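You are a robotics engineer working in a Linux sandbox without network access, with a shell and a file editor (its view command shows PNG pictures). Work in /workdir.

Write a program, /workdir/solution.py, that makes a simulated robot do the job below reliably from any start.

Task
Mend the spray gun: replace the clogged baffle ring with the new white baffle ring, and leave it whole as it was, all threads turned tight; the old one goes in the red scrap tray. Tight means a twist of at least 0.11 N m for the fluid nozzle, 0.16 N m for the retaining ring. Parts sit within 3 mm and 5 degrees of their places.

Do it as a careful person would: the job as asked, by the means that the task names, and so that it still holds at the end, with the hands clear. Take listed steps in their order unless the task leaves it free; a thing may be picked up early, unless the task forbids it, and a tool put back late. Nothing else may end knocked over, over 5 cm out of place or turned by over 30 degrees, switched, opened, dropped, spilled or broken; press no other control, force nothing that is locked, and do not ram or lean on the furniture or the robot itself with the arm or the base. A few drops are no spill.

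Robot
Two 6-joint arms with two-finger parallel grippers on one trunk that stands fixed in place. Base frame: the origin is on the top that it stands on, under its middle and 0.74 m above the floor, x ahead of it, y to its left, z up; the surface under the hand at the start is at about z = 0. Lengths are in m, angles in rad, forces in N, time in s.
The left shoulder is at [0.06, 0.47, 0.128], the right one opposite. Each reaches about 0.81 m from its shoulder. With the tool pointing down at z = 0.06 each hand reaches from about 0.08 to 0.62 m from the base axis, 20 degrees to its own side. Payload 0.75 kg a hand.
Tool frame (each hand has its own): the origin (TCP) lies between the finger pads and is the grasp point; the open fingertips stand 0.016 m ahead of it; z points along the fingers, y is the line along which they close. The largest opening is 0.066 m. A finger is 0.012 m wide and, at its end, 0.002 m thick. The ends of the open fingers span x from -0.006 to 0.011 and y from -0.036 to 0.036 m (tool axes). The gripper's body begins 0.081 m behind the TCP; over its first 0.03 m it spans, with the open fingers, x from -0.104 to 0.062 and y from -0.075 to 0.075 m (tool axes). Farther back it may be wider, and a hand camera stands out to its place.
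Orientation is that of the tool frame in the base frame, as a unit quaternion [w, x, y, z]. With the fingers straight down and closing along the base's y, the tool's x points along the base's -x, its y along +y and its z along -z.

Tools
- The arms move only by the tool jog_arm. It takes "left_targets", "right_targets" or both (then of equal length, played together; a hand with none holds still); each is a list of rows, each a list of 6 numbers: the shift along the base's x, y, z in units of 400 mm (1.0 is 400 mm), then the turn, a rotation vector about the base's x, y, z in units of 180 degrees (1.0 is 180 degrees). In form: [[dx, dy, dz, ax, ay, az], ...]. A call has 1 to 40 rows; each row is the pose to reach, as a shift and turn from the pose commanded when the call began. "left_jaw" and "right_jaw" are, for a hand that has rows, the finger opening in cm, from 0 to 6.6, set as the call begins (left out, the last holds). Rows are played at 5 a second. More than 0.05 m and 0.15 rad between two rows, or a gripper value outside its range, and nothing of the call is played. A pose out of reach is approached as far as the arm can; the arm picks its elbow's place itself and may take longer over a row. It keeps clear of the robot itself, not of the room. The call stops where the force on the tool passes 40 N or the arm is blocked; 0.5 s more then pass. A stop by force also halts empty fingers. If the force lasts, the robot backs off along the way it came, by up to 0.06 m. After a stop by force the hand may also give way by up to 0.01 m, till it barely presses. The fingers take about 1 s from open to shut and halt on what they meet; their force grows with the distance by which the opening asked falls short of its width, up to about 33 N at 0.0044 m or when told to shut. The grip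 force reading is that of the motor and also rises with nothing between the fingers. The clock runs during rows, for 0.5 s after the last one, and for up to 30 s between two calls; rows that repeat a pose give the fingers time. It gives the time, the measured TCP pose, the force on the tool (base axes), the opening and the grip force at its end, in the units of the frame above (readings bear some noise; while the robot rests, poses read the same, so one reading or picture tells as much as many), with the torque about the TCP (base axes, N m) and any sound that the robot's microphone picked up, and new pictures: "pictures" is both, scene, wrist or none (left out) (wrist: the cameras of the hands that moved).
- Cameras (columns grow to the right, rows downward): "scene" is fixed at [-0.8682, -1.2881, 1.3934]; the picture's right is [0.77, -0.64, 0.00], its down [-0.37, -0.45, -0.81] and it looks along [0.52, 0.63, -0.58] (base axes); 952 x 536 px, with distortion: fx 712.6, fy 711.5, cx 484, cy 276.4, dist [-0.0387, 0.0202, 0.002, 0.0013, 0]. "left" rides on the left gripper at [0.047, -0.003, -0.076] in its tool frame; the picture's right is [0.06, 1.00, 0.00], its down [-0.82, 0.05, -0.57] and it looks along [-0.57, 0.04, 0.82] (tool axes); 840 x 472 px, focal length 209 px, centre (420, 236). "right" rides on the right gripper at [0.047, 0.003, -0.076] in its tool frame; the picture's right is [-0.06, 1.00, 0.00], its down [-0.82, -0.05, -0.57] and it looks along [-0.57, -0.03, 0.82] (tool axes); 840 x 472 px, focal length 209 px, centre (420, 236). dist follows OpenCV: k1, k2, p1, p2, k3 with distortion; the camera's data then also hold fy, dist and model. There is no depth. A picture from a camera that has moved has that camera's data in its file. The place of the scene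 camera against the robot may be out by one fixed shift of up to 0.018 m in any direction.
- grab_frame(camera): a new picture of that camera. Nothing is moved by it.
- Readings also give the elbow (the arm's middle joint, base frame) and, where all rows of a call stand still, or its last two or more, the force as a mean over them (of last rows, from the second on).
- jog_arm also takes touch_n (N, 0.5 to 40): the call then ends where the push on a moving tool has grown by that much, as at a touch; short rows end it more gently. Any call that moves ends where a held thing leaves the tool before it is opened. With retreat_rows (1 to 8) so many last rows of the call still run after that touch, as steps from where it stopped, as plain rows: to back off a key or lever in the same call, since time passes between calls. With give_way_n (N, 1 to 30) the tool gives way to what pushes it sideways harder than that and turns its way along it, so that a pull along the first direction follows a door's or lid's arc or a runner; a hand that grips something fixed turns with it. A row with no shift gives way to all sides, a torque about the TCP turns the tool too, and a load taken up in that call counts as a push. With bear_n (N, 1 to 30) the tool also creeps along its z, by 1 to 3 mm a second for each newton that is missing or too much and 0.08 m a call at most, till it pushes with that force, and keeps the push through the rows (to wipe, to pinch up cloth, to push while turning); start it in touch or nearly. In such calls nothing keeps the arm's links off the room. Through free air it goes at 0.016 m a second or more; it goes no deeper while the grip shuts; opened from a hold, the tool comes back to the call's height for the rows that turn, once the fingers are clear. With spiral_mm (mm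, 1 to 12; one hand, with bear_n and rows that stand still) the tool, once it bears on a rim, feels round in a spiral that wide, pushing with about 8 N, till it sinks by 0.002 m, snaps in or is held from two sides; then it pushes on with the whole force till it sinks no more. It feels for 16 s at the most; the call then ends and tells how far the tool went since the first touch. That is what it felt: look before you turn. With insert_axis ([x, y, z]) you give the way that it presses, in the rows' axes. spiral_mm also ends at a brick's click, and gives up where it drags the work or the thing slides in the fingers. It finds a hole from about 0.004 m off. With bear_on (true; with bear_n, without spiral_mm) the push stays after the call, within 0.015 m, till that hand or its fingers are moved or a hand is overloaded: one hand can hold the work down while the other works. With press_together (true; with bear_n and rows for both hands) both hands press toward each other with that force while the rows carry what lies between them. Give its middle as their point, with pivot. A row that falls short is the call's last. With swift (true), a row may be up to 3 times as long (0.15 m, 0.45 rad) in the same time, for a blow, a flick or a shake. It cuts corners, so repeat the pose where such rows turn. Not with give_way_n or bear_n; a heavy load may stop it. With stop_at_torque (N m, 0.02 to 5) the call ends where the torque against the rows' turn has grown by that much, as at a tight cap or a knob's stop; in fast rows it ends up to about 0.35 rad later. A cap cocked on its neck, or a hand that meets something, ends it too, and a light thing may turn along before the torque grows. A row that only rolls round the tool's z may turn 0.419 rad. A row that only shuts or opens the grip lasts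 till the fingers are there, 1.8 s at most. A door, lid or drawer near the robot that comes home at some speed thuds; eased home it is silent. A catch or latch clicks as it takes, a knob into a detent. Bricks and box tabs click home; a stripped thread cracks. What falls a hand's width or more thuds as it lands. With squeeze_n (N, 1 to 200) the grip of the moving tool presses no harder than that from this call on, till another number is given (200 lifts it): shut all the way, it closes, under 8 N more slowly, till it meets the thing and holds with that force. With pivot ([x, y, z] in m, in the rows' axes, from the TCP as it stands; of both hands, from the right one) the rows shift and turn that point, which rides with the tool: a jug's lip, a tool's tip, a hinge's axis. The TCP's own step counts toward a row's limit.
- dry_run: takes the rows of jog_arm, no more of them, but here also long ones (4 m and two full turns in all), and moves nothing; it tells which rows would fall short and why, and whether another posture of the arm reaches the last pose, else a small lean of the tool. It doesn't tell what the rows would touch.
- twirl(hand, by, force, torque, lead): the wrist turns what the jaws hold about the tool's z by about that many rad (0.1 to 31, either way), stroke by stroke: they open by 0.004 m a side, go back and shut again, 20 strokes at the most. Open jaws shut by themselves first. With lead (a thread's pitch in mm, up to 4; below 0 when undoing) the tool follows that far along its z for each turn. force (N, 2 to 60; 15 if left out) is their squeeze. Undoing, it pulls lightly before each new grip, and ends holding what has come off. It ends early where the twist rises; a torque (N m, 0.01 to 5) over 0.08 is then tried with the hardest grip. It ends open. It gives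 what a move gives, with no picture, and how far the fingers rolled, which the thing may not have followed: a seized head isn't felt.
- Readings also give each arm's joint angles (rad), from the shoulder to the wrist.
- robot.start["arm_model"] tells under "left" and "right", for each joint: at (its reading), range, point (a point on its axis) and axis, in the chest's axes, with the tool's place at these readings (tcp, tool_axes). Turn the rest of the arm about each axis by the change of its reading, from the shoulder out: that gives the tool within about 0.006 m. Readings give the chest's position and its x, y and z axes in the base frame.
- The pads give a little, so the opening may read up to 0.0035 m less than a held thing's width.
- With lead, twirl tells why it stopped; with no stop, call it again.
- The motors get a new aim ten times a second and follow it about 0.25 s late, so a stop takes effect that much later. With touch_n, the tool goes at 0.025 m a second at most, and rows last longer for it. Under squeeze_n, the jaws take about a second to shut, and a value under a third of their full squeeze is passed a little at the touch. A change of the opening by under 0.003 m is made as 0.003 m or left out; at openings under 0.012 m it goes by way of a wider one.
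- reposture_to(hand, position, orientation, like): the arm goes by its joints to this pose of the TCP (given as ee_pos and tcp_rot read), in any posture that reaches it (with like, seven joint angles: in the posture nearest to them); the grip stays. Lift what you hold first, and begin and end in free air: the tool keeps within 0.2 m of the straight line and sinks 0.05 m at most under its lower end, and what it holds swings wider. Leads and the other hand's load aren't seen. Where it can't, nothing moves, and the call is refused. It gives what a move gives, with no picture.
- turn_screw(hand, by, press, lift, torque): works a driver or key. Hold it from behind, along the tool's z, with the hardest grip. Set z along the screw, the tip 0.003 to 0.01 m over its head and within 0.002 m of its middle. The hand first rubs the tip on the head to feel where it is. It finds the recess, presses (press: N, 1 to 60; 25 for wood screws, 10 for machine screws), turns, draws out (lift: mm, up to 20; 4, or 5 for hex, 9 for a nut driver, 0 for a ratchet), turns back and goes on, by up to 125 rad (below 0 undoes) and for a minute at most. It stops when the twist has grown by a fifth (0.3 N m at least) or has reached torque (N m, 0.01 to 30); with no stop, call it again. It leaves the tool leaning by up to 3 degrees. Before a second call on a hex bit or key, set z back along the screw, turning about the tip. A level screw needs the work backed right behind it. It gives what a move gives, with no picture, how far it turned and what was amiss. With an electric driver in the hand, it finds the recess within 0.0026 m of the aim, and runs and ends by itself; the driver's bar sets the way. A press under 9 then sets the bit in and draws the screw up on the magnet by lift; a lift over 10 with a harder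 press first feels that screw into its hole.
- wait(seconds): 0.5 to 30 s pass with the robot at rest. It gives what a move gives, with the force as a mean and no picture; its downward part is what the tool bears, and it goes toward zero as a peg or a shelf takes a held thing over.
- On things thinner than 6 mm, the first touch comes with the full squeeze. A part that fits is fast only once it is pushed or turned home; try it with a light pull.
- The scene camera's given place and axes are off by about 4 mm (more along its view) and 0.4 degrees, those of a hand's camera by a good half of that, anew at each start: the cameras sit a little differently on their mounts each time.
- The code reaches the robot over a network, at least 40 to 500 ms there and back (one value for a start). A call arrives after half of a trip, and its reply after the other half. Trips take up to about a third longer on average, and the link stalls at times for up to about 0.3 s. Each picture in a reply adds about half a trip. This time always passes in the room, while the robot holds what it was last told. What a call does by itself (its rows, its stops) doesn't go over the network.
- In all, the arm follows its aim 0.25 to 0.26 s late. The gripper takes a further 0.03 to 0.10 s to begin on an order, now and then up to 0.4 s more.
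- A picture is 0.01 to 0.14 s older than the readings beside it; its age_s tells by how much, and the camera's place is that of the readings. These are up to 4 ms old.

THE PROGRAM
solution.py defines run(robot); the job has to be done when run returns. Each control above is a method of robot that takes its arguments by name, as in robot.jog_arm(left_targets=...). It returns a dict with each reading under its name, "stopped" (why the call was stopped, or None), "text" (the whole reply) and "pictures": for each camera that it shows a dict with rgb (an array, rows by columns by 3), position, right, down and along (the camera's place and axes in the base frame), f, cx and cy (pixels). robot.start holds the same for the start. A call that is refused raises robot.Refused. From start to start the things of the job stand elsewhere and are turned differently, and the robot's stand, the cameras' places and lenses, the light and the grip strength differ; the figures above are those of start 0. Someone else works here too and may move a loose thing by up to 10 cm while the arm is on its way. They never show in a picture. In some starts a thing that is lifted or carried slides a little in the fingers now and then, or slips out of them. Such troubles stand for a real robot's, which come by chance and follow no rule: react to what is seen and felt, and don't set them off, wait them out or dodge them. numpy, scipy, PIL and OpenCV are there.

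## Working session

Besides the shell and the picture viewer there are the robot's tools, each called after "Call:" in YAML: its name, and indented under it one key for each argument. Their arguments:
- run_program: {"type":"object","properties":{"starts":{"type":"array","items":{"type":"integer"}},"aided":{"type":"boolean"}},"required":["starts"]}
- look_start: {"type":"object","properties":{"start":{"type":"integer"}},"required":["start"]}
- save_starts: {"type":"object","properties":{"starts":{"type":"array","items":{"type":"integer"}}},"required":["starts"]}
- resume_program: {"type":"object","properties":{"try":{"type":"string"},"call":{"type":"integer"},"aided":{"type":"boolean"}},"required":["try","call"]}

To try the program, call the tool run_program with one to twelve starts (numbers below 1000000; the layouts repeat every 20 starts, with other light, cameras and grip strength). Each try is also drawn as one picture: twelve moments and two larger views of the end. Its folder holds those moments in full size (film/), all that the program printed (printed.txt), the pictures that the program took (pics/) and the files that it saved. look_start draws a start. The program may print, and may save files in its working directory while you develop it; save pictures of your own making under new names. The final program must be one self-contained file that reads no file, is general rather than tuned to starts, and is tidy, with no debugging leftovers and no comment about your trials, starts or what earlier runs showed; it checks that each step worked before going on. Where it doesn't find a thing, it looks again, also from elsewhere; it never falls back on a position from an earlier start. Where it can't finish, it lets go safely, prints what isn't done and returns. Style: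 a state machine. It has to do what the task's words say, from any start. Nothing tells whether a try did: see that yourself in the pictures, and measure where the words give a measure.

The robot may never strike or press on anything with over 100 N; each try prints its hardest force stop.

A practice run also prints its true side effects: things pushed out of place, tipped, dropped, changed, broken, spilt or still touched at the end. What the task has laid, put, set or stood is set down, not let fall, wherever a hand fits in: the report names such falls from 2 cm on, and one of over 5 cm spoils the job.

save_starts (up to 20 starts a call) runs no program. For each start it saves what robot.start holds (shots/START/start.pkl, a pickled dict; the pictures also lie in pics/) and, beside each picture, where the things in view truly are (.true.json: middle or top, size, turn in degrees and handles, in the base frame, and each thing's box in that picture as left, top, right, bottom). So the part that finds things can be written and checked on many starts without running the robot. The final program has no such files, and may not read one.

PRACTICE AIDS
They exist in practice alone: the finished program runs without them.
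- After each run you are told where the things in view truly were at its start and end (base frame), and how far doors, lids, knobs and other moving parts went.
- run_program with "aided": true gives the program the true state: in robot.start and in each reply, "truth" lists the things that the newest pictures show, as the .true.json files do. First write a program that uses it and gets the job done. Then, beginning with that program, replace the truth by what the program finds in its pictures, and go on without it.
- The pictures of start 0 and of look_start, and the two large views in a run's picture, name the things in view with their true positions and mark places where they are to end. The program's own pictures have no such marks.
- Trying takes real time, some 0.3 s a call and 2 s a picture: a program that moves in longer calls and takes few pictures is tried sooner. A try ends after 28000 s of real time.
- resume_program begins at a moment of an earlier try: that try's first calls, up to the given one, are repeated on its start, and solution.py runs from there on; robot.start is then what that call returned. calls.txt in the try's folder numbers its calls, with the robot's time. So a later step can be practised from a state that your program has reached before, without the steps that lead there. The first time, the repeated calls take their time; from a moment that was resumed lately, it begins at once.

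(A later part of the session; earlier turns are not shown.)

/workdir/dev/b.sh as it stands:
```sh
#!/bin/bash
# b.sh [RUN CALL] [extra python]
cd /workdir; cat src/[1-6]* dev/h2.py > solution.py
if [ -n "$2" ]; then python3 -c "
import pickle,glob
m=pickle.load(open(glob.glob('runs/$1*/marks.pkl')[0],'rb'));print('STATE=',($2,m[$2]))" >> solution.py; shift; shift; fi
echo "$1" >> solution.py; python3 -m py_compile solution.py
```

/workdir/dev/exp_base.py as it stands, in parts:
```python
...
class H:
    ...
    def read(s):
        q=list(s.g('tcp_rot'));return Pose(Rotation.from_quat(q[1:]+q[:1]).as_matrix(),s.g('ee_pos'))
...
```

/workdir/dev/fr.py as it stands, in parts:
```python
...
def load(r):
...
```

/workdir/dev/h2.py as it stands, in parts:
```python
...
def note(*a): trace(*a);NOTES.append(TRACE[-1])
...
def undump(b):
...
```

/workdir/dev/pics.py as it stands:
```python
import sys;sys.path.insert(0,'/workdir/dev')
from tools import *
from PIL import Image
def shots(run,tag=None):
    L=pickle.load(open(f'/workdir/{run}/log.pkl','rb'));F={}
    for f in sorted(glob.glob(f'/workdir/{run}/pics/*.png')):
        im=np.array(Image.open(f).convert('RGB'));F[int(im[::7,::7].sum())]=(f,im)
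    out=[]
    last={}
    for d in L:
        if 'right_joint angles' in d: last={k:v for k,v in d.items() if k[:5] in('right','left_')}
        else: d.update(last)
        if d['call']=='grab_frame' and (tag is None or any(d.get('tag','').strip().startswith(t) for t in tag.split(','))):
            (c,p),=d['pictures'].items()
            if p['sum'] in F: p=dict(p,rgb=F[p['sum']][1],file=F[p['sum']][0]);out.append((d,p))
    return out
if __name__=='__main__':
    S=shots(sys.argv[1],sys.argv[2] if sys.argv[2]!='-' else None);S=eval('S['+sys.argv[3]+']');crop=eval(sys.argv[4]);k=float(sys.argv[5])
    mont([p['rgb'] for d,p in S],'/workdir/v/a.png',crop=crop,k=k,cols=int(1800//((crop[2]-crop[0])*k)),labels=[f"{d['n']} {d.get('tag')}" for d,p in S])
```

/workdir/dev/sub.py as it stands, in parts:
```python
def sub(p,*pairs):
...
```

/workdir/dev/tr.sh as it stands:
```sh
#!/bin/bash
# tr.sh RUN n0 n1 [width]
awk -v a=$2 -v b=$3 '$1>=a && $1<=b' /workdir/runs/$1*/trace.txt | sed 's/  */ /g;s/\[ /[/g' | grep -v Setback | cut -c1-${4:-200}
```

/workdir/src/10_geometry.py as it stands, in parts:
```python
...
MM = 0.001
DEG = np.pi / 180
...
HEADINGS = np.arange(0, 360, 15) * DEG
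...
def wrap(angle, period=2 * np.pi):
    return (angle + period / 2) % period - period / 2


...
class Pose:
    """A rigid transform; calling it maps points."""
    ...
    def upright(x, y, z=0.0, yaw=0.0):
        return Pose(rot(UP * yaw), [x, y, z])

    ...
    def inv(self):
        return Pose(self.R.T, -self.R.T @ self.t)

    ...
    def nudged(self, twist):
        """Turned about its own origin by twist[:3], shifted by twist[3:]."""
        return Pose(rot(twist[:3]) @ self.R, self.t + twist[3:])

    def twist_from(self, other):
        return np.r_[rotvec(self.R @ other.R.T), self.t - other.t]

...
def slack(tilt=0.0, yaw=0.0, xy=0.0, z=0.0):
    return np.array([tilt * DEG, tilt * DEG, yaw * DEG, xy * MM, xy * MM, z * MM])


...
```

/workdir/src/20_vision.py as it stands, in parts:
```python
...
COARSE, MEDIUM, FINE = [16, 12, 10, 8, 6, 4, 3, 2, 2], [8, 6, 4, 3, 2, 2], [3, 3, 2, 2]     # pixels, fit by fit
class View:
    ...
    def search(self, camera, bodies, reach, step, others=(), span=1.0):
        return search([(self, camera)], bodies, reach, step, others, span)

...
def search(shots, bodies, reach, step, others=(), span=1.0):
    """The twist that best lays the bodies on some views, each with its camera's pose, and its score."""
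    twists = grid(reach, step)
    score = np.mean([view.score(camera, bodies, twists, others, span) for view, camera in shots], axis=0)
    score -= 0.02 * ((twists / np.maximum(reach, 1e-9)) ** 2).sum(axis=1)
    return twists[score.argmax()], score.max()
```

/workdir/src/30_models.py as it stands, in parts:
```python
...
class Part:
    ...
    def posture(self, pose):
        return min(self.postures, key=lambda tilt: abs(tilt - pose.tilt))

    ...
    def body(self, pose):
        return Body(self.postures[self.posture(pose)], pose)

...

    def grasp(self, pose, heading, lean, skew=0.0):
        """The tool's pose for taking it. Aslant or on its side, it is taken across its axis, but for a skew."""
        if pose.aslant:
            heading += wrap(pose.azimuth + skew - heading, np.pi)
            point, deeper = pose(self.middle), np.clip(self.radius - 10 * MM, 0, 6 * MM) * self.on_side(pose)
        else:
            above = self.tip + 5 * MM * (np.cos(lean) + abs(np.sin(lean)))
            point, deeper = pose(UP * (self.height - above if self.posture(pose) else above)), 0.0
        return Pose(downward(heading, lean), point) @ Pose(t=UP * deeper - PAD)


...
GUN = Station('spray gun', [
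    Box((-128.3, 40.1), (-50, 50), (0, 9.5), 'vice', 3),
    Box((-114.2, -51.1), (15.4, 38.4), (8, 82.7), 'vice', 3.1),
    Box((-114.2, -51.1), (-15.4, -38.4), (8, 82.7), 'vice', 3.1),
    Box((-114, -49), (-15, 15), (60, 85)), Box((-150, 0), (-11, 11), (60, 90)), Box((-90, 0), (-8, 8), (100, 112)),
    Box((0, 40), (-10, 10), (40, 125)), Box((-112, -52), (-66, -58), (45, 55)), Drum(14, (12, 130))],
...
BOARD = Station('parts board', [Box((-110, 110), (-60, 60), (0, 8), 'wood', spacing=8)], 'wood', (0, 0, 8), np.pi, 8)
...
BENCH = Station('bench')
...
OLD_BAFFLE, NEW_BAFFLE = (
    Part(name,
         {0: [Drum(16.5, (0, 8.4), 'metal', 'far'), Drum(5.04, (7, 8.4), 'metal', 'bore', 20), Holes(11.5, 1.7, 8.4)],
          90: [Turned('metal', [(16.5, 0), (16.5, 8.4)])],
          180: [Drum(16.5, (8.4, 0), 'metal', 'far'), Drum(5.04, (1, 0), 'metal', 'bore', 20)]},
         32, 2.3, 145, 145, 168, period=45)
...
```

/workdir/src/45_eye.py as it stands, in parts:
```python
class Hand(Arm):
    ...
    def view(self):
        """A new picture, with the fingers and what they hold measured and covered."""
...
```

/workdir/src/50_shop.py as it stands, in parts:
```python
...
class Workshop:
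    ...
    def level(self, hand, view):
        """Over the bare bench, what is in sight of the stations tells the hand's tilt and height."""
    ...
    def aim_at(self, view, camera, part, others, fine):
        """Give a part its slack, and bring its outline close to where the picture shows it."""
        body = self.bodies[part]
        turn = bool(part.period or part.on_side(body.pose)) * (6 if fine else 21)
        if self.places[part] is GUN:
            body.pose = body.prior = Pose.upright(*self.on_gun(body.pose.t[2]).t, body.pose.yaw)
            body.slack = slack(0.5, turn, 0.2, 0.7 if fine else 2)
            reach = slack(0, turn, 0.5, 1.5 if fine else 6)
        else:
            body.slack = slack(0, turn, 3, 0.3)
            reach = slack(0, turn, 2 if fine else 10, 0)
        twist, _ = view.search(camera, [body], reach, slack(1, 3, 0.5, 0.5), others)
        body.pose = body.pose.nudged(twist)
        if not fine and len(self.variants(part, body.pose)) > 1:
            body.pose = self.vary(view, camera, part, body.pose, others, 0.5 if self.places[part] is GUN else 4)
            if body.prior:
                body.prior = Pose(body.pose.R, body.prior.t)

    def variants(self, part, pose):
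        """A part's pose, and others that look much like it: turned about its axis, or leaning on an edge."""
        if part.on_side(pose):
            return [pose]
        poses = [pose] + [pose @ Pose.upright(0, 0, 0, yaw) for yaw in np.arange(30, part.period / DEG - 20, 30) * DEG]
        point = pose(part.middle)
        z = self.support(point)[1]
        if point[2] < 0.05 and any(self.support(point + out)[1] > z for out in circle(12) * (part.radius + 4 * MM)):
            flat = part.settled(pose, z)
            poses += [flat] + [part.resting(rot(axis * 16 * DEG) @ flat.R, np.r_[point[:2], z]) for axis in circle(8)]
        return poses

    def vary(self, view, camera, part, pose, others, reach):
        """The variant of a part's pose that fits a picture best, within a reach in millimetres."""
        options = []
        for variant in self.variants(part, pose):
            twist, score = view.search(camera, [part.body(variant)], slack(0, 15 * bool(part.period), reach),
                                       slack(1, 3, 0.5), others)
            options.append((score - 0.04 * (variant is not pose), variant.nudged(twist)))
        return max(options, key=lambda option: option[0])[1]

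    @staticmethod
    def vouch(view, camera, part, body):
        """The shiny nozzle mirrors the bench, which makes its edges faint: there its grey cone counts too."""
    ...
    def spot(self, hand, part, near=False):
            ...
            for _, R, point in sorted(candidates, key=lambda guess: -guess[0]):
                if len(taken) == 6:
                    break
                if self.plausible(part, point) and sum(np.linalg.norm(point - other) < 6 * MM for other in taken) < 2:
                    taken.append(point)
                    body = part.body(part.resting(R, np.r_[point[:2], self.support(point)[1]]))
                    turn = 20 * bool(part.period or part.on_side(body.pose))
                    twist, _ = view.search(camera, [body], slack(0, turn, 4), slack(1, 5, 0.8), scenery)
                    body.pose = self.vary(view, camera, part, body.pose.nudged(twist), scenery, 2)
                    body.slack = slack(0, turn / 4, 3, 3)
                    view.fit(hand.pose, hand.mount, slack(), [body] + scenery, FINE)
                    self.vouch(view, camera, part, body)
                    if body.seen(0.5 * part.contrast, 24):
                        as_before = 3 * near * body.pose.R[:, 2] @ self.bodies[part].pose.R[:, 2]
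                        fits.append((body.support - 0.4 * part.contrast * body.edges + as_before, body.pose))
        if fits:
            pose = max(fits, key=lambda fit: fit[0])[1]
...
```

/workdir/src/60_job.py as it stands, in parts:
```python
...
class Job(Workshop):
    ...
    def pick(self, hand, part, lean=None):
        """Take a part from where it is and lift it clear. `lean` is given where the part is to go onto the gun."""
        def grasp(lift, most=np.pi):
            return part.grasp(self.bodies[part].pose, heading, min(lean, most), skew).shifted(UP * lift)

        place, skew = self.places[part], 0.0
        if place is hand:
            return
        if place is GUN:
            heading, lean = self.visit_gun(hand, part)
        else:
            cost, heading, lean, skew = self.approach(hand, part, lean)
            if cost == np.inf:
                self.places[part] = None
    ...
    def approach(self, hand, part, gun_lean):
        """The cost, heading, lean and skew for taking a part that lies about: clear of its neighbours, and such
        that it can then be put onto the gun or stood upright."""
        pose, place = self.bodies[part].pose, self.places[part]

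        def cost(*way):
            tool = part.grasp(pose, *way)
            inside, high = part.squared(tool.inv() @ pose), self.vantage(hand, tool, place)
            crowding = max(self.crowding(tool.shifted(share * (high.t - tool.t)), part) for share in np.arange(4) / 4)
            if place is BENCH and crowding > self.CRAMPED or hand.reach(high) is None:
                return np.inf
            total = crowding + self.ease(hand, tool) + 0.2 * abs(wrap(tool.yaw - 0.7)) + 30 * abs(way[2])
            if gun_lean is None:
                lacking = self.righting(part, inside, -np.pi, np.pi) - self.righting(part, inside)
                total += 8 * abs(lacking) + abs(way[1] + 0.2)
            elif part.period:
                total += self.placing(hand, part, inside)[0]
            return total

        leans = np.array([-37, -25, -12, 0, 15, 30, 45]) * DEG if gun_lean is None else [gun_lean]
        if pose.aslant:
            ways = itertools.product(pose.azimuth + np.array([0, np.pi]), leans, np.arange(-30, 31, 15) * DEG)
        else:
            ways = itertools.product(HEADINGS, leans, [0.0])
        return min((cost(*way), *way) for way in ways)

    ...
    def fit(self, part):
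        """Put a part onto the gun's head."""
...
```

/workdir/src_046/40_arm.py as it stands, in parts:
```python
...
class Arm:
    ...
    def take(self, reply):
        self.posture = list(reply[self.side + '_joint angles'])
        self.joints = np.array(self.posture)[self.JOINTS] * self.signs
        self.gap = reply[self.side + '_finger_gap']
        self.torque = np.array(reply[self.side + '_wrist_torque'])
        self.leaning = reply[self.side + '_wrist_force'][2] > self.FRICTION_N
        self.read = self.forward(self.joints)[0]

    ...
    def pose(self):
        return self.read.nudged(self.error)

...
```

```bash
cd /workdir && cat > dev/off.py <<'EOF'
# offline replay helpers: job,h,view=at(RUN,n)
import sys;sys.path.insert(0,'/workdir/dev')
from pics import *
G=globals()
for f in sorted(glob.glob('/workdir/src/[1-6]*'))+['/workdir/dev/h2.py']: exec(open(f).read(),G)
class Fake:
    n=0;truth={};pic={}
    def grab_frame(s,camera): return {'pictures':{camera:s.p}}
REC=Fake();_S={}
def at(run,n,job=None):
    r=glob.glob(f'/workdir/runs/{run}*')[0][9:]
    if r not in _S: _S[r]=({d['n']:(d,p) for d,p in shots(r)},pickle.load(open(f'/workdir/{r}/marks.pkl','rb')))
    S,marks=_S[r];d,p=S[n]
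    if job is None: job,_=undump(marks[max(k for k in marks if k<=n)])
    job.dev_state='x';h=getattr(job,list(d['pictures'])[0]);h.robot=REC;h.take(d);REC.p=p;REC.pic={}
    h.error=h.bearing=Pose(*d['fit'][:2]).twist_from(h.read);h.mount=Pose(*d['fit'][2:]);h.held=None;h.station=BENCH
    for nm,R,t in d['bodies']:
        k=eval(nm)
        if isinstance(k,Part): job.bodies[k]=k.body(Pose(R,t));job.places[k]=h.station
        else: job.bodies[k].pose=Pose(R,t);h.station=k
    return job,h,h.view()
EOF
cat > /tmp/t.py <<'EOF'
exec(open('/workdir/dev/off.py').read())
job=None
for n in (836,841,847,853):
    job,h,v=at('050',n,job);job.level(h,v)
    if n==836: job.note(NEW_BAFFLE,BENCH,Pose.upright(.2336,-.2008))
    P=job.bodies[NEW_BAFFLE].pose;print(n,job.bodies[BOARD].pose.inv()(P.t)/MM,job.bodies[GUN].pose.inv()(P.t)/MM)
part=NEW_BAFFLE;cam=h.camera
job.aim_at(v,cam,part,[],False);P=job.bodies[part].pose;print(P.t/MM,P.tilt/DEG)
for V in job.variants(part,Pose.upright(.2336,-.2008)):
    tw,s=v.search(cam,[part.body(V)],slack(0,15,8),slack(1,3,.5));b=part.body(V.nudged(tw));b.slack=slack(3,3,3,2);v.fit(cam,Pose(),slack(),[b],FINE)
    print(round(V.tilt/DEG),round(V.azimuth/DEG),tw/U,'%.2f %.0f/%.0f'%(s,b.support,b.edges),b.pose.t/MM,round(b.pose.tilt/DEG),round(b.pose.azimuth/DEG))
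EOF
python3 /tmp/t.py
```

```text
836 [-125.8   48.5   -0. ] [54.8 10.9 -0. ]
841 [-128.6   49.1    0. ] [56.3  9.3 -0. ]
847 [-128.   50.    0.] [56.2  9.9 -0. ]
853 [-128.   50.    0.] [56.2  9.9 -0. ]
[ 230.1 -197.8    0. ] 1.4787793334710982e-06
0 0 [ 0.   0.  -3.  -3.5  3.   0. ] 0.24 36/110 [ 229.9 -197.1   -0.7] 1 -12
0 0 [ 0.   0.  -3.  -3.5  3.   0. ] 0.24 36/110 [ 229.9 -197.1   -0.7] 1 -12
16 -90 [ 0.   0.   0.  -3.5 -2.   0. ] 0.18 34/113 [ 229.5 -200.8    4.2] 16 -89
16 -45 [ 0.   0.  -6.  -4.5 -3.5  0. ] 0.23 31/112 [ 228.2 -205.7    6.5] 16 -43
16 0 [ 0.   0.  -3.  -4.5  2.   0. ] 0.20 33/110 [ 227.8 -199.4    5.5] 17 -1
16 45 [ 0.   0.  -3.  -4.5 -1.   0. ] 0.25 31/110 [ 228.1 -202.9    5.3] 15 41
16 90 [ 0.  0.  0. -4. -4.  0.] 0.50 76/110 [ 229.9 -206.1    4.3] 16 104
16 135 [ 0.   0.  -6.  -3.5 -4.5  0. ] 0.42 76/110 [ 229.9 -206.2    4.4] 16 105
16 180 [ 0.   0.  -6.  -2.5 -2.   0. ] 0.20 36/111 [ 232.  -204.8    6.4] 16 176
16 -135 [ 0.  0.  3. -3. -4.  0.] 0.18 29/111 [ 231.1 -203.5    4.3] 18 -133
```

```bash
cd /workdir && cat > /tmp/e5.py <<'EOF'
import sys;sys.path.insert(0,'/workdir/dev')
from sub import sub
sub('src/50_shop.py',
(('''        if not fine and len(self.variants''','''    def variants('''),'''        if not fine:
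            body.pose = self.vary(view, camera, part, body.pose, others)
        if body.prior:
            body.prior = Pose.upright(*body.prior.t, body.pose.yaw)
        elif abs(body.pose.tilt - part.posture(body.pose)) > 5 * DEG:
            body.slack = slack(3, turn, 3, 1.5)

'''),
(('''    def vary(''','''        return max(options, key=lambda option: option[0])[1]

    @staticmethod
    def vouch'''),'''    def vary(self, view, camera, part, pose, others):
        """The variant of a part's pose that fits a picture best."""
        options = []
        for variant in self.variants(part, pose):
            reach = slack(0, 15 * bool(part.period), 1 + 30 * np.linalg.norm(variant.R[:, 2] - pose.R[:, 2]))
            twist, score = view.search(camera, [part.body(variant)], reach, slack(1, 3, 0.7), others)
            options.append((score, pose) if variant is pose else (score - 0.04, variant.nudged(twist)))
'''),
('body.pose.nudged(twist), scenery, 2)','body.pose.nudged(twist), scenery)'))
sub('src/30_models.py',
('''    def grasp(self, pose, heading, lean, skew=0.0):
        """The tool's pose for taking it. Aslant or on its side, it is taken across its axis, but for a skew."""
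        if pose.aslant:
            heading += wrap(pose.azimuth + skew - heading, np.pi)
''','''    def grasp(self, pose, heading, lean, skew=None):
        """The tool's pose for taking it. Given a skew, the heading keeps that angle to the way in which it lies."""
        if pose.aslant:
            heading += 0 if skew is None else wrap(pose.azimuth + skew - heading, np.pi)
'''))
sub('src/60_job.py',
('self.places[part], 0.0','self.places[part], None'),
('itertools.product(HEADINGS, leans, [0.0])','itertools.product(HEADINGS, leans, [None])'),
('30 * abs(way[2])','30 * abs(way[2] or 0)'))
EOF
python3 /tmp/e5.py; sed -n '/def aim_at/,/def vouch/p' src/50_shop.py; dev/b.sh 046_start2010 827 'TROUBLES=2;STOP="fit the nozzle"'
```

```text
    def aim_at(self, view, camera, part, others, fine):
        """Give a part its slack, and bring its outline close to where the picture shows it."""
        body = self.bodies[part]
        turn = bool(part.period or part.on_side(body.pose)) * (6 if fine else 21)
        if self.places[part] is GUN:
            body.pose = body.prior = Pose.upright(*self.on_gun(body.pose.t[2]).t, body.pose.yaw)
            body.slack = slack(0.5, turn, 0.2, 0.7 if fine else 2)
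            reach = slack(0, turn, 0.5, 1.5 if fine else 6)
        else:
            body.slack = slack(0, turn, 3, 0.3)
            reach = slack(0, turn, 2 if fine else 10, 0)
        twist, _ = view.search(camera, [body], reach, slack(1, 3, 0.5, 0.5), others)
        body.pose = body.pose.nudged(twist)
        if not fine:
            body.pose = self.vary(view, camera, part, body.pose, others)
        if body.prior:
            body.prior = Pose.upright(*body.prior.t, body.pose.yaw)
        elif abs(body.pose.tilt - part.posture(body.pose)) > 5 * DEG:
            body.slack = slack(3, turn, 3, 1.5)

    def variants(self, part, pose):
        """A part's pose, and others that look much like it: turned about its axis, or leaning on an edge."""
        if part.on_side(pose):
            return [pose]
        poses = [pose] + [pose @ Pose.upright(0, 0, 0, yaw) for yaw in np.arange(30, part.period / DEG - 20, 30) * DEG]
        point = pose(part.middle)
        z = self.support(point)[1]
        if point[2] < 0.05 and any(self.support(point + out)[1] > z for out in circle(12) * (part.radius + 4 * MM)):
            flat = part.settled(pose, z)
            poses += [flat] + [part.resting(rot(axis * 16 * DEG) @ flat.R, np.r_[point[:2], z]) for axis in circle(8)]
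        return poses

    def vary(self, view, camera, part, pose, others):
        """The variant of a part's pose that fits a picture best."""
        options = []
        for variant in self.variants(part, pose):
            reach = slack(0, 15 * bool(part.period), 1 + 30 * np.linalg.norm(variant.R[:, 2] - pose.R[:, 2]))
            twist, score = view.search(camera, [part.body(variant)], reach, slack(1, 3, 0.7), others)
            options.append((score, pose) if variant is pose else (score - 0.04, variant.nudged(twist)))
        return max(options, key=lambda option: option[0])[1]

    @staticmethod
    def vouch(view, camera, part, body):
```

Call:
resume_program:
  try: "runs/046_start2010"
  call: 827
  aided: true

```text
start 2010: the program ran to its end; ended at 1847 s after 104 calls; force stops 0; side effects: none; picture: runs/052_start2010/film.png
truly, at the start (base frame, m): spray gun vice middle [0.248, -0.093, 0.083], turned -106.0 degrees; white baffle ring middle [0.22, -0.262, 0.019], turned -73.0 degrees; brass air cap middle [0.239, -0.148, 0.173], turned -106.0 degrees; retaining ring middle [0.239, -0.148, 0.149], turned -106.0 degrees; red scrap tray inside top [0.261, 0.216, 0.004], turned -70.0 degrees; gun parts board middle [0.222, -0.339, 0.011], turned -73.0 degrees; spray gun leaflet middle [0.46, -0.124, 0.133], turned -87.0 degrees; red scrap tray middle [0.261, 0.216, 0.014], turned -70.0 degrees
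truly, at the end (base frame, m): spray gun vice middle [0.248, -0.093, 0.083], turned -106.0 degrees; white baffle ring middle [0.24, -0.147, 0.15], turned 164.0 degrees; brass air cap middle [0.22, -0.375, 0.027], turned -166.0 degrees; fluid nozzle middle [0.203, -0.335, 0.016], turned -96.0 degrees; retaining ring middle [0.248, -0.417, 0.02], turned -163.0 degrees; clogged baffle ring middle [0.256, 0.21, 0.009], turned -47.0 degrees; red scrap tray inside top [0.261, 0.216, 0.004], turned -70.0 degrees; spray gun leaflet middle [0.46, -0.124, 0.133], turned -87.0 degrees; gun parts board middle [0.222, -0.339, 0.011], turned -73.0 degrees; red scrap tray middle [0.261, 0.216, 0.014], turned -70.0 degrees

END fit the nozzle 931 cpu 33
```

```bash
cd /workdir && dev/tr.sh 052 0 900 200
```

```text
 827 == fit the new baffle
 831 r sight spray gun True [240.8 -146.1] -109 err[-0.2 0.8 -0. 0. 0. -0.5] rel[-1.1 0.8 206. ] h165 
 836 r spot white baffle ring True [233.9 -199.8 4.2] t0 a0 true [233. -205.] z-1 y-91 t15 rel[233.8 -191. 159.9] h90 NEW6/20
 841 r spot white baffle ring True [233.8 -204.2 8.6] t16 a88 true [233. -205.] z-1 y-91 t15 rel[233. -239.1 98.1] h135 NEW23/46
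 847 r look16 True rel[238. -211.4 80.6] h-75 NEW112/112 | ring[231.7 -207.4 4.5] y-2.3 true [233. -205.] z-1 y-91 t15
 849 r look8 True rel[234.3 -213.1 41.2] h-75 NEW113/113 | ring[232.2 -206.9 4.6] y-2.2 true [233. -205.] z-1 y-91 t15
 852 r look8 True rel[234.1 -213.6 30.5] h-74 NEW114/114 | ring[232.3 -206.5 4.7] y-2.4 true [233. -205.] z-1 y-91 t15
 859 r look8 True rel[236.2 -212. 23.5] h-72 NEW114/114 | ring[232.3 -206.1 4.7] y-2.3 true [233. -205.] z-1 y-91 t15
 866 grip white baffle ring 30.7
 872 r sight parts board True [223.7 -338.2] -76 err[0.6 1.1 -0. 0. 0. -0.1] rel[-3.8 29.4 197.7] h45 | held[-8.1 35.9 177. ] tl[25.7 -37.8] in[-7.9 0.3 20.6] 93/103 true [253. -324.] z160 y22 t53
 874 r look16 rel[-3.4 37.3 93.4] h43 BOA47/47 | held[-0.8 30.9 72.5] tl[10.4 -10. ] in[-7.8 0.2 20.5] 101/103 true [252. -330.] z67 y29 t14
 875 r look16 True rel[-2.7 37.9 92.9] h43 BOA47/47 NOZ21/38 | held[-0.2 31.3 72.1] tl[10.5 -9.7] in[-7.8 0.2 20.5] 102/103 true [251. -330.] z67 y29 t14 | nozzle[-13.1 -15.2 8. ] true [203. -335.] z-
 876 r look16 True rel[-4. 37. 93.7] h43 BOA47/47 CAP84/101 | held[-1.4 30.6 72.9] tl[10.3 -10.2] in[-7.8 0.2 20.5] 102/103 true [251. -330.] z67 y29 t14 | cap[32.9 -12.2 8. ] y88.3 true [220. -375.] 
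 877 r look16 True rel[-3.6 37.3 93.5] h43 BOA47/47 RIN82/96 | held[-1.1 30.8 72.6] tl[10.3 -10.1] in[-7.8 0.2 20.5] 102/103 true [251. -330.] z67 y29 t14 | ring[81.5 1.4 7.8] true [248. -417.] z8 y-1
 879 r look8 rel[-5. 37.3 46.4] h45 BOA50/50 | held[-1.8 31.4 25.6] tl[9.3 -11. ] in[-7.8 0.3 20.4] 103/103 true [252. -329.] z20 y31 t14
 882 r look3 rel[-3.9 37. 36.9] h45 BOA47/47 | held[-0.4 30.6 16.2] tl[8.6 -10. ] in[-7.9 0.3 20.5] 103/103 true [251. -331.] z11 y31 t13
 886 r look16 True rel[-5. 38.7 71.7] h45 BOA53/53 NEW121/121 | ring[-0.2 30.8 8. ] y14.5 true [252. -330.] z8 y31 t0
 888 r sight parts board True [223.5 -336.9] -76 err[0.6 1.4 -0. 0. 0. -0.5] rel[-0.5 32.8 199.2] h31 
 891 r look16 True rel[-0.3 33. 85.8] h30 BOA41/41 NEW114/114 | ring[-0.1 31.4 8.1] y14.6 true [252. -330.] z8 y31 t0
 893 r look8 True rel[-1.3 33.8 47.7] h30 BOA29/29 NEW114/114 | ring[-0.1 31.5 8.1] y14.5 true [252. -330.] z8 y31 t0
 895 r look8 True rel[-1. 34. 37.1] h30 BOA24/24 NEW114/114 | ring[-0.5 31.5 8.1] y14.4 true [252. -330.] z8 y31 t0
 899 r look8 True rel[-1.8 34.6 26.2] h30 BOA19/19 NEW114/114 | ring[-1.1 31.4 8.2] y14.4 true [252. -330.] z8 y31 t0
```

```bash
cd /workdir && dev/b.sh 'TROUBLES=14;DROP=0.4'
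```

```text
(no output)
```

Call:
run_program:
  starts: [2022,2028,2030,2039,2041,2043,2046,2049]
  aided: true

```text
start 2022: the program ran to its end; ended at 4446 s after 2265 calls; force stops 0; side effects: none; picture: runs/053_start2022/film.png
truly, at the start (base frame, m): spray gun vice middle [0.15, -0.024, 0.083], turned -106.0 degrees; white baffle ring middle [0.266, -0.195, 0.019], turned -92.0 degrees; brass air cap middle [0.142, -0.079, 0.173], turned -106.0 degrees; retaining ring middle [0.142, -0.079, 0.149], turned -106.0 degrees; red scrap tray inside top [0.276, 0.223, 0.004], turned -129.0 degrees; spray gun leaflet middle [0.492, -0.141, 0.133], turned -103.0 degrees; gun parts board middle [0.243, -0.269, 0.011], turned -92.0 degrees; red scrap tray middle [0.276, 0.223, 0.014], turned -129.0 degrees
truly, at the end (base frame, m): spray gun vice middle [0.15, -0.024, 0.083], turned -106.0 degrees; white baffle ring middle [0.141, -0.078, 0.149], turned 164.0 degrees; brass air cap middle [0.141, -0.078, 0.172], turned -106.0 degrees; retaining ring middle [0.375, -0.499, 0.012], turned -156.0 degrees; clogged baffle ring middle [0.275, 0.223, 0.009], turned 73.0 degrees; red scrap tray inside top [0.276, 0.223, 0.004], turned -129.0 degrees; gun parts board middle [0.243, -0.269, 0.011], turned -92.0 degrees; red scrap tray middle [0.276, 0.223, 0.014], turned -129.0 degrees; spray gun leaflet middle [0.492, -0.141, 0.133], turned -103.0 degrees
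truly, parts that move: first print browser page turns from -55 (shut) to 55 (open) degrees: -44 at the start, -44 to -44 on the way, -44 at the end
2260 TROUBLE fit the ring : the retaining ring is nowhere to be seen
2265 Not done: fit the ring, align the cap, tighten the ring, check the cap, check the tray, clear the hands
END fit the ring 2265 cpu 913

start 2028: the program ran to its end; ended at 1723 s after 751 calls; force stops 0; side effects: none; picture: runs/053_start2028/film.png
truly, at the start (base frame, m): spray gun vice middle [0.234, -0.01, 0.083], turned -106.0 degrees; white baffle ring middle [0.236, -0.205, 0.019], turned -74.0 degrees; brass air cap middle [0.226, -0.065, 0.173], turned -106.0 degrees; fluid nozzle middle [0.226, -0.065, 0.167], turned -106.0 degrees; retaining ring middle [0.226, -0.065, 0.149], turned -106.0 degrees; red scrap tray inside top [0.224, 0.24, 0.004], turned -82.0 degrees; spray gun leaflet middle [0.461, -0.146, 0.133], turned -96.0 degrees; gun parts board middle [0.237, -0.282, 0.011], turned -74.0 degrees; red scrap tray middle [0.224, 0.24, 0.014], turned -82.0 degrees
truly, at the end (base frame, m): spray gun vice middle [0.234, -0.01, 0.083], turned -106.0 degrees; white baffle ring middle [0.236, -0.203, 0.019], turned -72.0 degrees; brass air cap middle [0.226, -0.064, 0.173], turned -106.0 degrees; retaining ring middle [0.259, -0.357, 0.032], turned 141.0 degrees; clogged baffle ring middle [0.226, -0.065, 0.15], turned -106.0 degrees; red scrap tray inside top [0.224, 0.24, 0.004], turned -82.0 degrees; gun parts board middle [0.237, -0.282, 0.011], turned -74.0 degrees; red scrap tray middle [0.224, 0.24, 0.014], turned -82.0 degrees; spray gun leaflet middle [0.461, -0.146, 0.133], turned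 -96.0 degrees; first print browser page middle [0.262, -0.742, 0.553], turned to -44.0 degrees (shut -55.0, open 55.0)
truly, parts that move: first print browser page turns from -55 (shut) to 55 (open) degrees: -44 at the start, -44 to -44 on the way, -44 at the end
 745 TROUBLE take off the ring : the retaining ring is not where it was
 751 Not done: take off the ring, take off the cap, unscrew the nozzle, take off the nozzle, scrap the old baffle, fit the new baf
END take off the ring 751 cpu 324

start 2030: the program ran to its end; ended at 2099 s after 1218 calls; force stops 0; side effects: none; picture: runs/053_start2030/film.png
truly, at the start (base frame, m): spray gun vice middle [0.248, -0.093, 0.083], turned -106.0 degrees; white baffle ring middle [0.22, -0.262, 0.019], turned -73.0 degrees; brass air cap middle [0.239, -0.148, 0.173], turned -106.0 degrees; fluid nozzle middle [0.239, -0.148, 0.167], turned -106.0 degrees; retaining ring middle [0.239, -0.148, 0.149], turned -106.0 degrees; red scrap tray inside top [0.261, 0.216, 0.004], turned -70.0 degrees; gun parts board middle [0.222, -0.339, 0.011], turned -73.0 degrees; spray gun leaflet middle [0.46, -0.124, 0.133], turned -87.0 degrees; red scrap tray middle [0.261, 0.216, 0.014], turned -70.0 degrees
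truly, at the end (base frame, m): spray gun vice middle [0.247, -0.094, 0.083], turned -106.0 degrees; brass air cap middle [0.238, -0.148, 0.172], turned -108.0 degrees; retaining ring middle [0.239, -0.148, 0.149], turned -54.0 degrees; clogged baffle ring middle [0.261, 0.216, 0.009], turned 133.0 degrees; red scrap tray inside top [0.261, 0.216, 0.004], turned -70.0 degrees; gun parts board middle [0.223, -0.339, 0.011], turned -73.0 degrees; red scrap tray middle [0.261, 0.216, 0.014], turned -70.0 degrees; spray gun leaflet middle [0.46, -0.124, 0.133], turned -87.0 degrees
 915 TROUBLE fit the ring : dropped
1218 The spray gun is mended.
END clear the hands 1218 cpu 129

start 2039: the program ran to its end; ended at 1623 s after 1048 calls; force stops 0; side effects: none; picture: runs/053_start2039/film.png
truly, at the start (base frame, m): spray gun vice middle [0.224, -0.038, 0.083], turned -68.0 degrees; white baffle ring middle [0.32, -0.214, 0.019], turned -93.0 degrees; brass air cap middle [0.25, -0.086, 0.173], turned -68.0 degrees; fluid nozzle middle [0.25, -0.086, 0.167], turned -68.0 degrees; retaining ring middle [0.25, -0.086, 0.149], turned -68.0 degrees; red scrap tray inside top [0.226, 0.234, 0.004], turned -107.0 degrees; spray gun leaflet middle [0.463, 0.064, 0.133], turned -80.0 degrees; gun parts board middle [0.296, -0.288, 0.011], turned -93.0 degrees; red scrap tray middle [0.226, 0.234, 0.014], turned -107.0 degrees
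truly, at the end (base frame, m): spray gun vice middle [0.223, -0.039, 0.083], turned -69.0 degrees; brass air cap middle [0.249, -0.088, 0.172], turned -70.0 degrees; retaining ring middle [0.249, -0.088, 0.149], turned -10.0 degrees; clogged baffle ring middle [0.227, 0.233, 0.009], turned 157.0 degrees; red scrap tray inside top [0.226, 0.234, 0.004], turned -107.0 degrees; gun parts board middle [0.296, -0.287, 0.011], turned -93.0 degrees; red scrap tray middle [0.226, 0.234, 0.014], turned -107.0 degrees; first print browser page middle [0.312, -0.742, 0.553], turned to -44.0 degrees (shut -55.0, open 55.0)
truly, parts that move: first print browser page turns from -55 (shut) to 55 (open) degrees: -44 at the start, -44 to -44 on the way, -44 at the end
 292 TROUBLE scrap the old baffle : dropped
1048 The spray gun is mended.
END clear the hands 1048 cpu 65

start 2041: the program ran to its end; ended at 2313 s after 1204 calls; force stops 1, the hardest at 41 N; side effects: none; picture: runs/053_start2041/film.png
truly, at the start (base frame, m): spray gun vice middle [0.201, 0.043, 0.083], turned -73.0 degrees; white baffle ring middle [0.169, -0.203, 0.019], turned -58.0 degrees; brass air cap middle [0.223, -0.007, 0.173], turned -73.0 degrees; fluid nozzle middle [0.223, -0.007, 0.167], turned -73.0 degrees; retaining ring middle [0.223, -0.007, 0.149], turned -73.0 degrees; red scrap tray inside top [0.134, 0.256, 0.004], turned -113.0 degrees; spray gun leaflet middle [0.419, -0.069, 0.133], turned -91.0 degrees; red scrap tray middle [0.134, 0.256, 0.014], turned -113.0 degrees; gun parts board middle [0.192, -0.277, 0.011], turned -58.0 degrees
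truly, at the end (base frame, m): spray gun vice middle [0.2, 0.042, 0.083], turned -74.0 degrees; brass air cap middle [0.222, -0.009, 0.172], turned 104.0 degrees; retaining ring middle [0.222, -0.009, 0.149], turned 154.0 degrees; clogged baffle ring middle [0.135, 0.255, 0.009], turned 76.0 degrees; red scrap tray inside top [0.134, 0.256, 0.004], turned -113.0 degrees; gun parts board middle [0.193, -0.277, 0.011], turned -58.0 degrees; red scrap tray middle [0.134, 0.256, 0.014], turned -113.0 degrees; first print browser page middle [0.212, -0.742, 0.553], turned to -44.0 degrees (shut -55.0, open 55.0); spray gun leaflet middle [0.419, -0.069, 0.133], turned -91.0 degrees
truly, parts that move: first print browser page turns from -55 (shut) to 55 (open) degrees: -44 at the start, -44 to -44 on the way, -44 at the end
 785 MOVED retaining ring [ 3. -5.  0.] tilt 0
1204 The spray gun is mended.
END clear the hands 1204 cpu 100

start 2043: the program ran to its end; ended at 2100 s after 1360 calls; force stops 0; side effects: none; picture: runs/053_start2043/film.png
truly, at the start (base frame, m): spray gun vice middle [0.232, 0.079, 0.083], turned -111.0 degrees; white baffle ring middle [0.255, -0.173, 0.019], turned -81.0 degrees; brass air cap middle [0.218, 0.025, 0.173], turned -111.0 degrees; fluid nozzle middle [0.218, 0.025, 0.167], turned -111.0 degrees; retaining ring middle [0.218, 0.025, 0.149], turned -111.0 degrees; red scrap tray inside top [0.219, 0.304, 0.004], turned -120.0 degrees; spray gun leaflet middle [0.483, -0.053, 0.133], turned -82.0 degrees; red scrap tray middle [0.219, 0.304, 0.014], turned -120.0 degrees; gun parts board middle [0.247, -0.251, 0.011], turned -81.0 degrees
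truly, at the end (base frame, m): spray gun vice middle [0.231, 0.078, 0.083], turned -111.0 degrees; brass air cap middle [0.218, 0.025, 0.172], turned -111.0 degrees; retaining ring middle [0.218, 0.025, 0.149], turned 61.0 degrees; clogged baffle ring middle [0.218, 0.304, 0.009], turned 44.0 degrees; red scrap tray inside top [0.219, 0.304, 0.004], turned -120.0 degrees; red scrap tray middle [0.219, 0.304, 0.014], turned -120.0 degrees; gun parts board middle [0.247, -0.251, 0.011], turned -81.0 degrees; first print browser page middle [0.313, -0.692, 0.553], turned to -44.0 degrees (shut -55.0, open 55.0); second print browser page middle [0.296, -0.757, 0.553], turned to -36.0 degrees (shut -55.0, open 55.0)
truly, parts that move: first print browser page turns from -55 (shut) to 55 (open) degrees: -44 at the start, -44 to -44 on the way, -44 at the end; second print browser page turns from -55 (shut) to 55 (open) degrees: -36 at the start, -36 to -36 on the way, -36 at the end
 629 TROUBLE fit the new baffle :  row 8 (right hand): the held thing left the tool; the commanded pose is no
1360 The spray gun is mended.
END clear the hands 1360 cpu 127

start 2046: the program ran to its end; ended at 1627 s after 1094 calls; force stops 0; side effects: none; picture: runs/053_start2046/film.png
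truly, at the start (base frame, m): spray gun vice middle [0.27, 0.071, 0.083], turned -104.0 degrees; white baffle ring middle [0.322, -0.11, 0.019], turned -104.0 degrees; brass air cap middle [0.264, 0.016, 0.173], turned -104.0 degrees; fluid nozzle middle [0.264, 0.016, 0.167], turned -104.0 degrees; retaining ring middle [0.264, 0.016, 0.149], turned -104.0 degrees; red scrap tray inside top [0.264, 0.339, 0.004], turned -72.0 degrees; gun parts board middle [0.285, -0.178, 0.011], turned -104.0 degrees; red scrap tray middle [0.264, 0.339, 0.014], turned -72.0 degrees; spray gun leaflet middle [0.517, 0.127, 0.133], turned -81.0 degrees
truly, at the end (base frame, m): spray gun vice middle [0.269, 0.072, 0.083], turned -105.0 degrees; brass air cap middle [0.261, 0.018, 0.172], turned -104.0 degrees; retaining ring middle [0.261, 0.017, 0.149], turned -135.0 degrees; clogged baffle ring middle [0.265, 0.339, 0.009], turned -74.0 degrees; red scrap tray inside top [0.264, 0.339, 0.004], turned -72.0 degrees; red scrap tray middle [0.264, 0.339, 0.014], turned -72.0 degrees; first print browser page middle [0.363, -0.642, 0.553], turned to -44.0 degrees (shut -55.0, open 55.0); gun parts board middle [0.285, -0.179, 0.011], turned -104.0 degrees; second print browser page middle [0.346, -0.707, 0.553], turned to -36.0 degrees (shut -55.0, open 55.0); spray gun leaflet middle [0.517, 0.127, 0.133], turned -81.0 degrees
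truly, parts that move: first print browser page turns from -55 (shut) to 55 (open) degrees: -44 at the start, -44 to -44 on the way, -44 at the end; second print browser page turns from -55 (shut) to 55 (open) degrees: -36 at the start, -36 to -36 on the way, -36 at the end
 734 TROUBLE fit the ring : dropped
1094 The spray gun is mended.
END clear the hands 1094 cpu 68

start 2049: the program ran to its end; ended at 2478 s after 1639 calls; force stops 0; side effects: none; picture: runs/053_start2049/film.png
truly, at the start (base frame, m): spray gun vice middle [0.196, 0.033, 0.083], turned -83.0 degrees; white baffle ring middle [0.27, -0.222, 0.019], turned -99.0 degrees; brass air cap middle [0.21, -0.021, 0.173], turned -83.0 degrees; fluid nozzle middle [0.21, -0.021, 0.167], turned -83.0 degrees; retaining ring middle [0.21, -0.021, 0.149], turned -83.0 degrees; red scrap tray inside top [0.232, 0.271, 0.004], turned -106.0 degrees; spray gun leaflet middle [0.496, -0.059, 0.133], turned -96.0 degrees; red scrap tray middle [0.232, 0.271, 0.014], turned -106.0 degrees; gun parts board middle [0.239, -0.293, 0.011], turned -99.0 degrees
truly, at the end (base frame, m): spray gun vice middle [0.196, 0.033, 0.083], turned -83.0 degrees; brass air cap middle [0.209, -0.021, 0.172], turned -82.0 degrees; retaining ring middle [0.209, -0.021, 0.149], turned -37.0 degrees; clogged baffle ring middle [0.232, 0.27, 0.009], turned -83.0 degrees; red scrap tray inside top [0.232, 0.271, 0.004], turned -106.0 degrees; gun parts board middle [0.238, -0.293, 0.011], turned -99.0 degrees; red scrap tray middle [0.232, 0.271, 0.014], turned -106.0 degrees
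1440 TROUBLE tighten the ring : the right hand does not get around the retaining ring
1639 The spray gun is mended.
END clear the hands 1639 cpu 129
```

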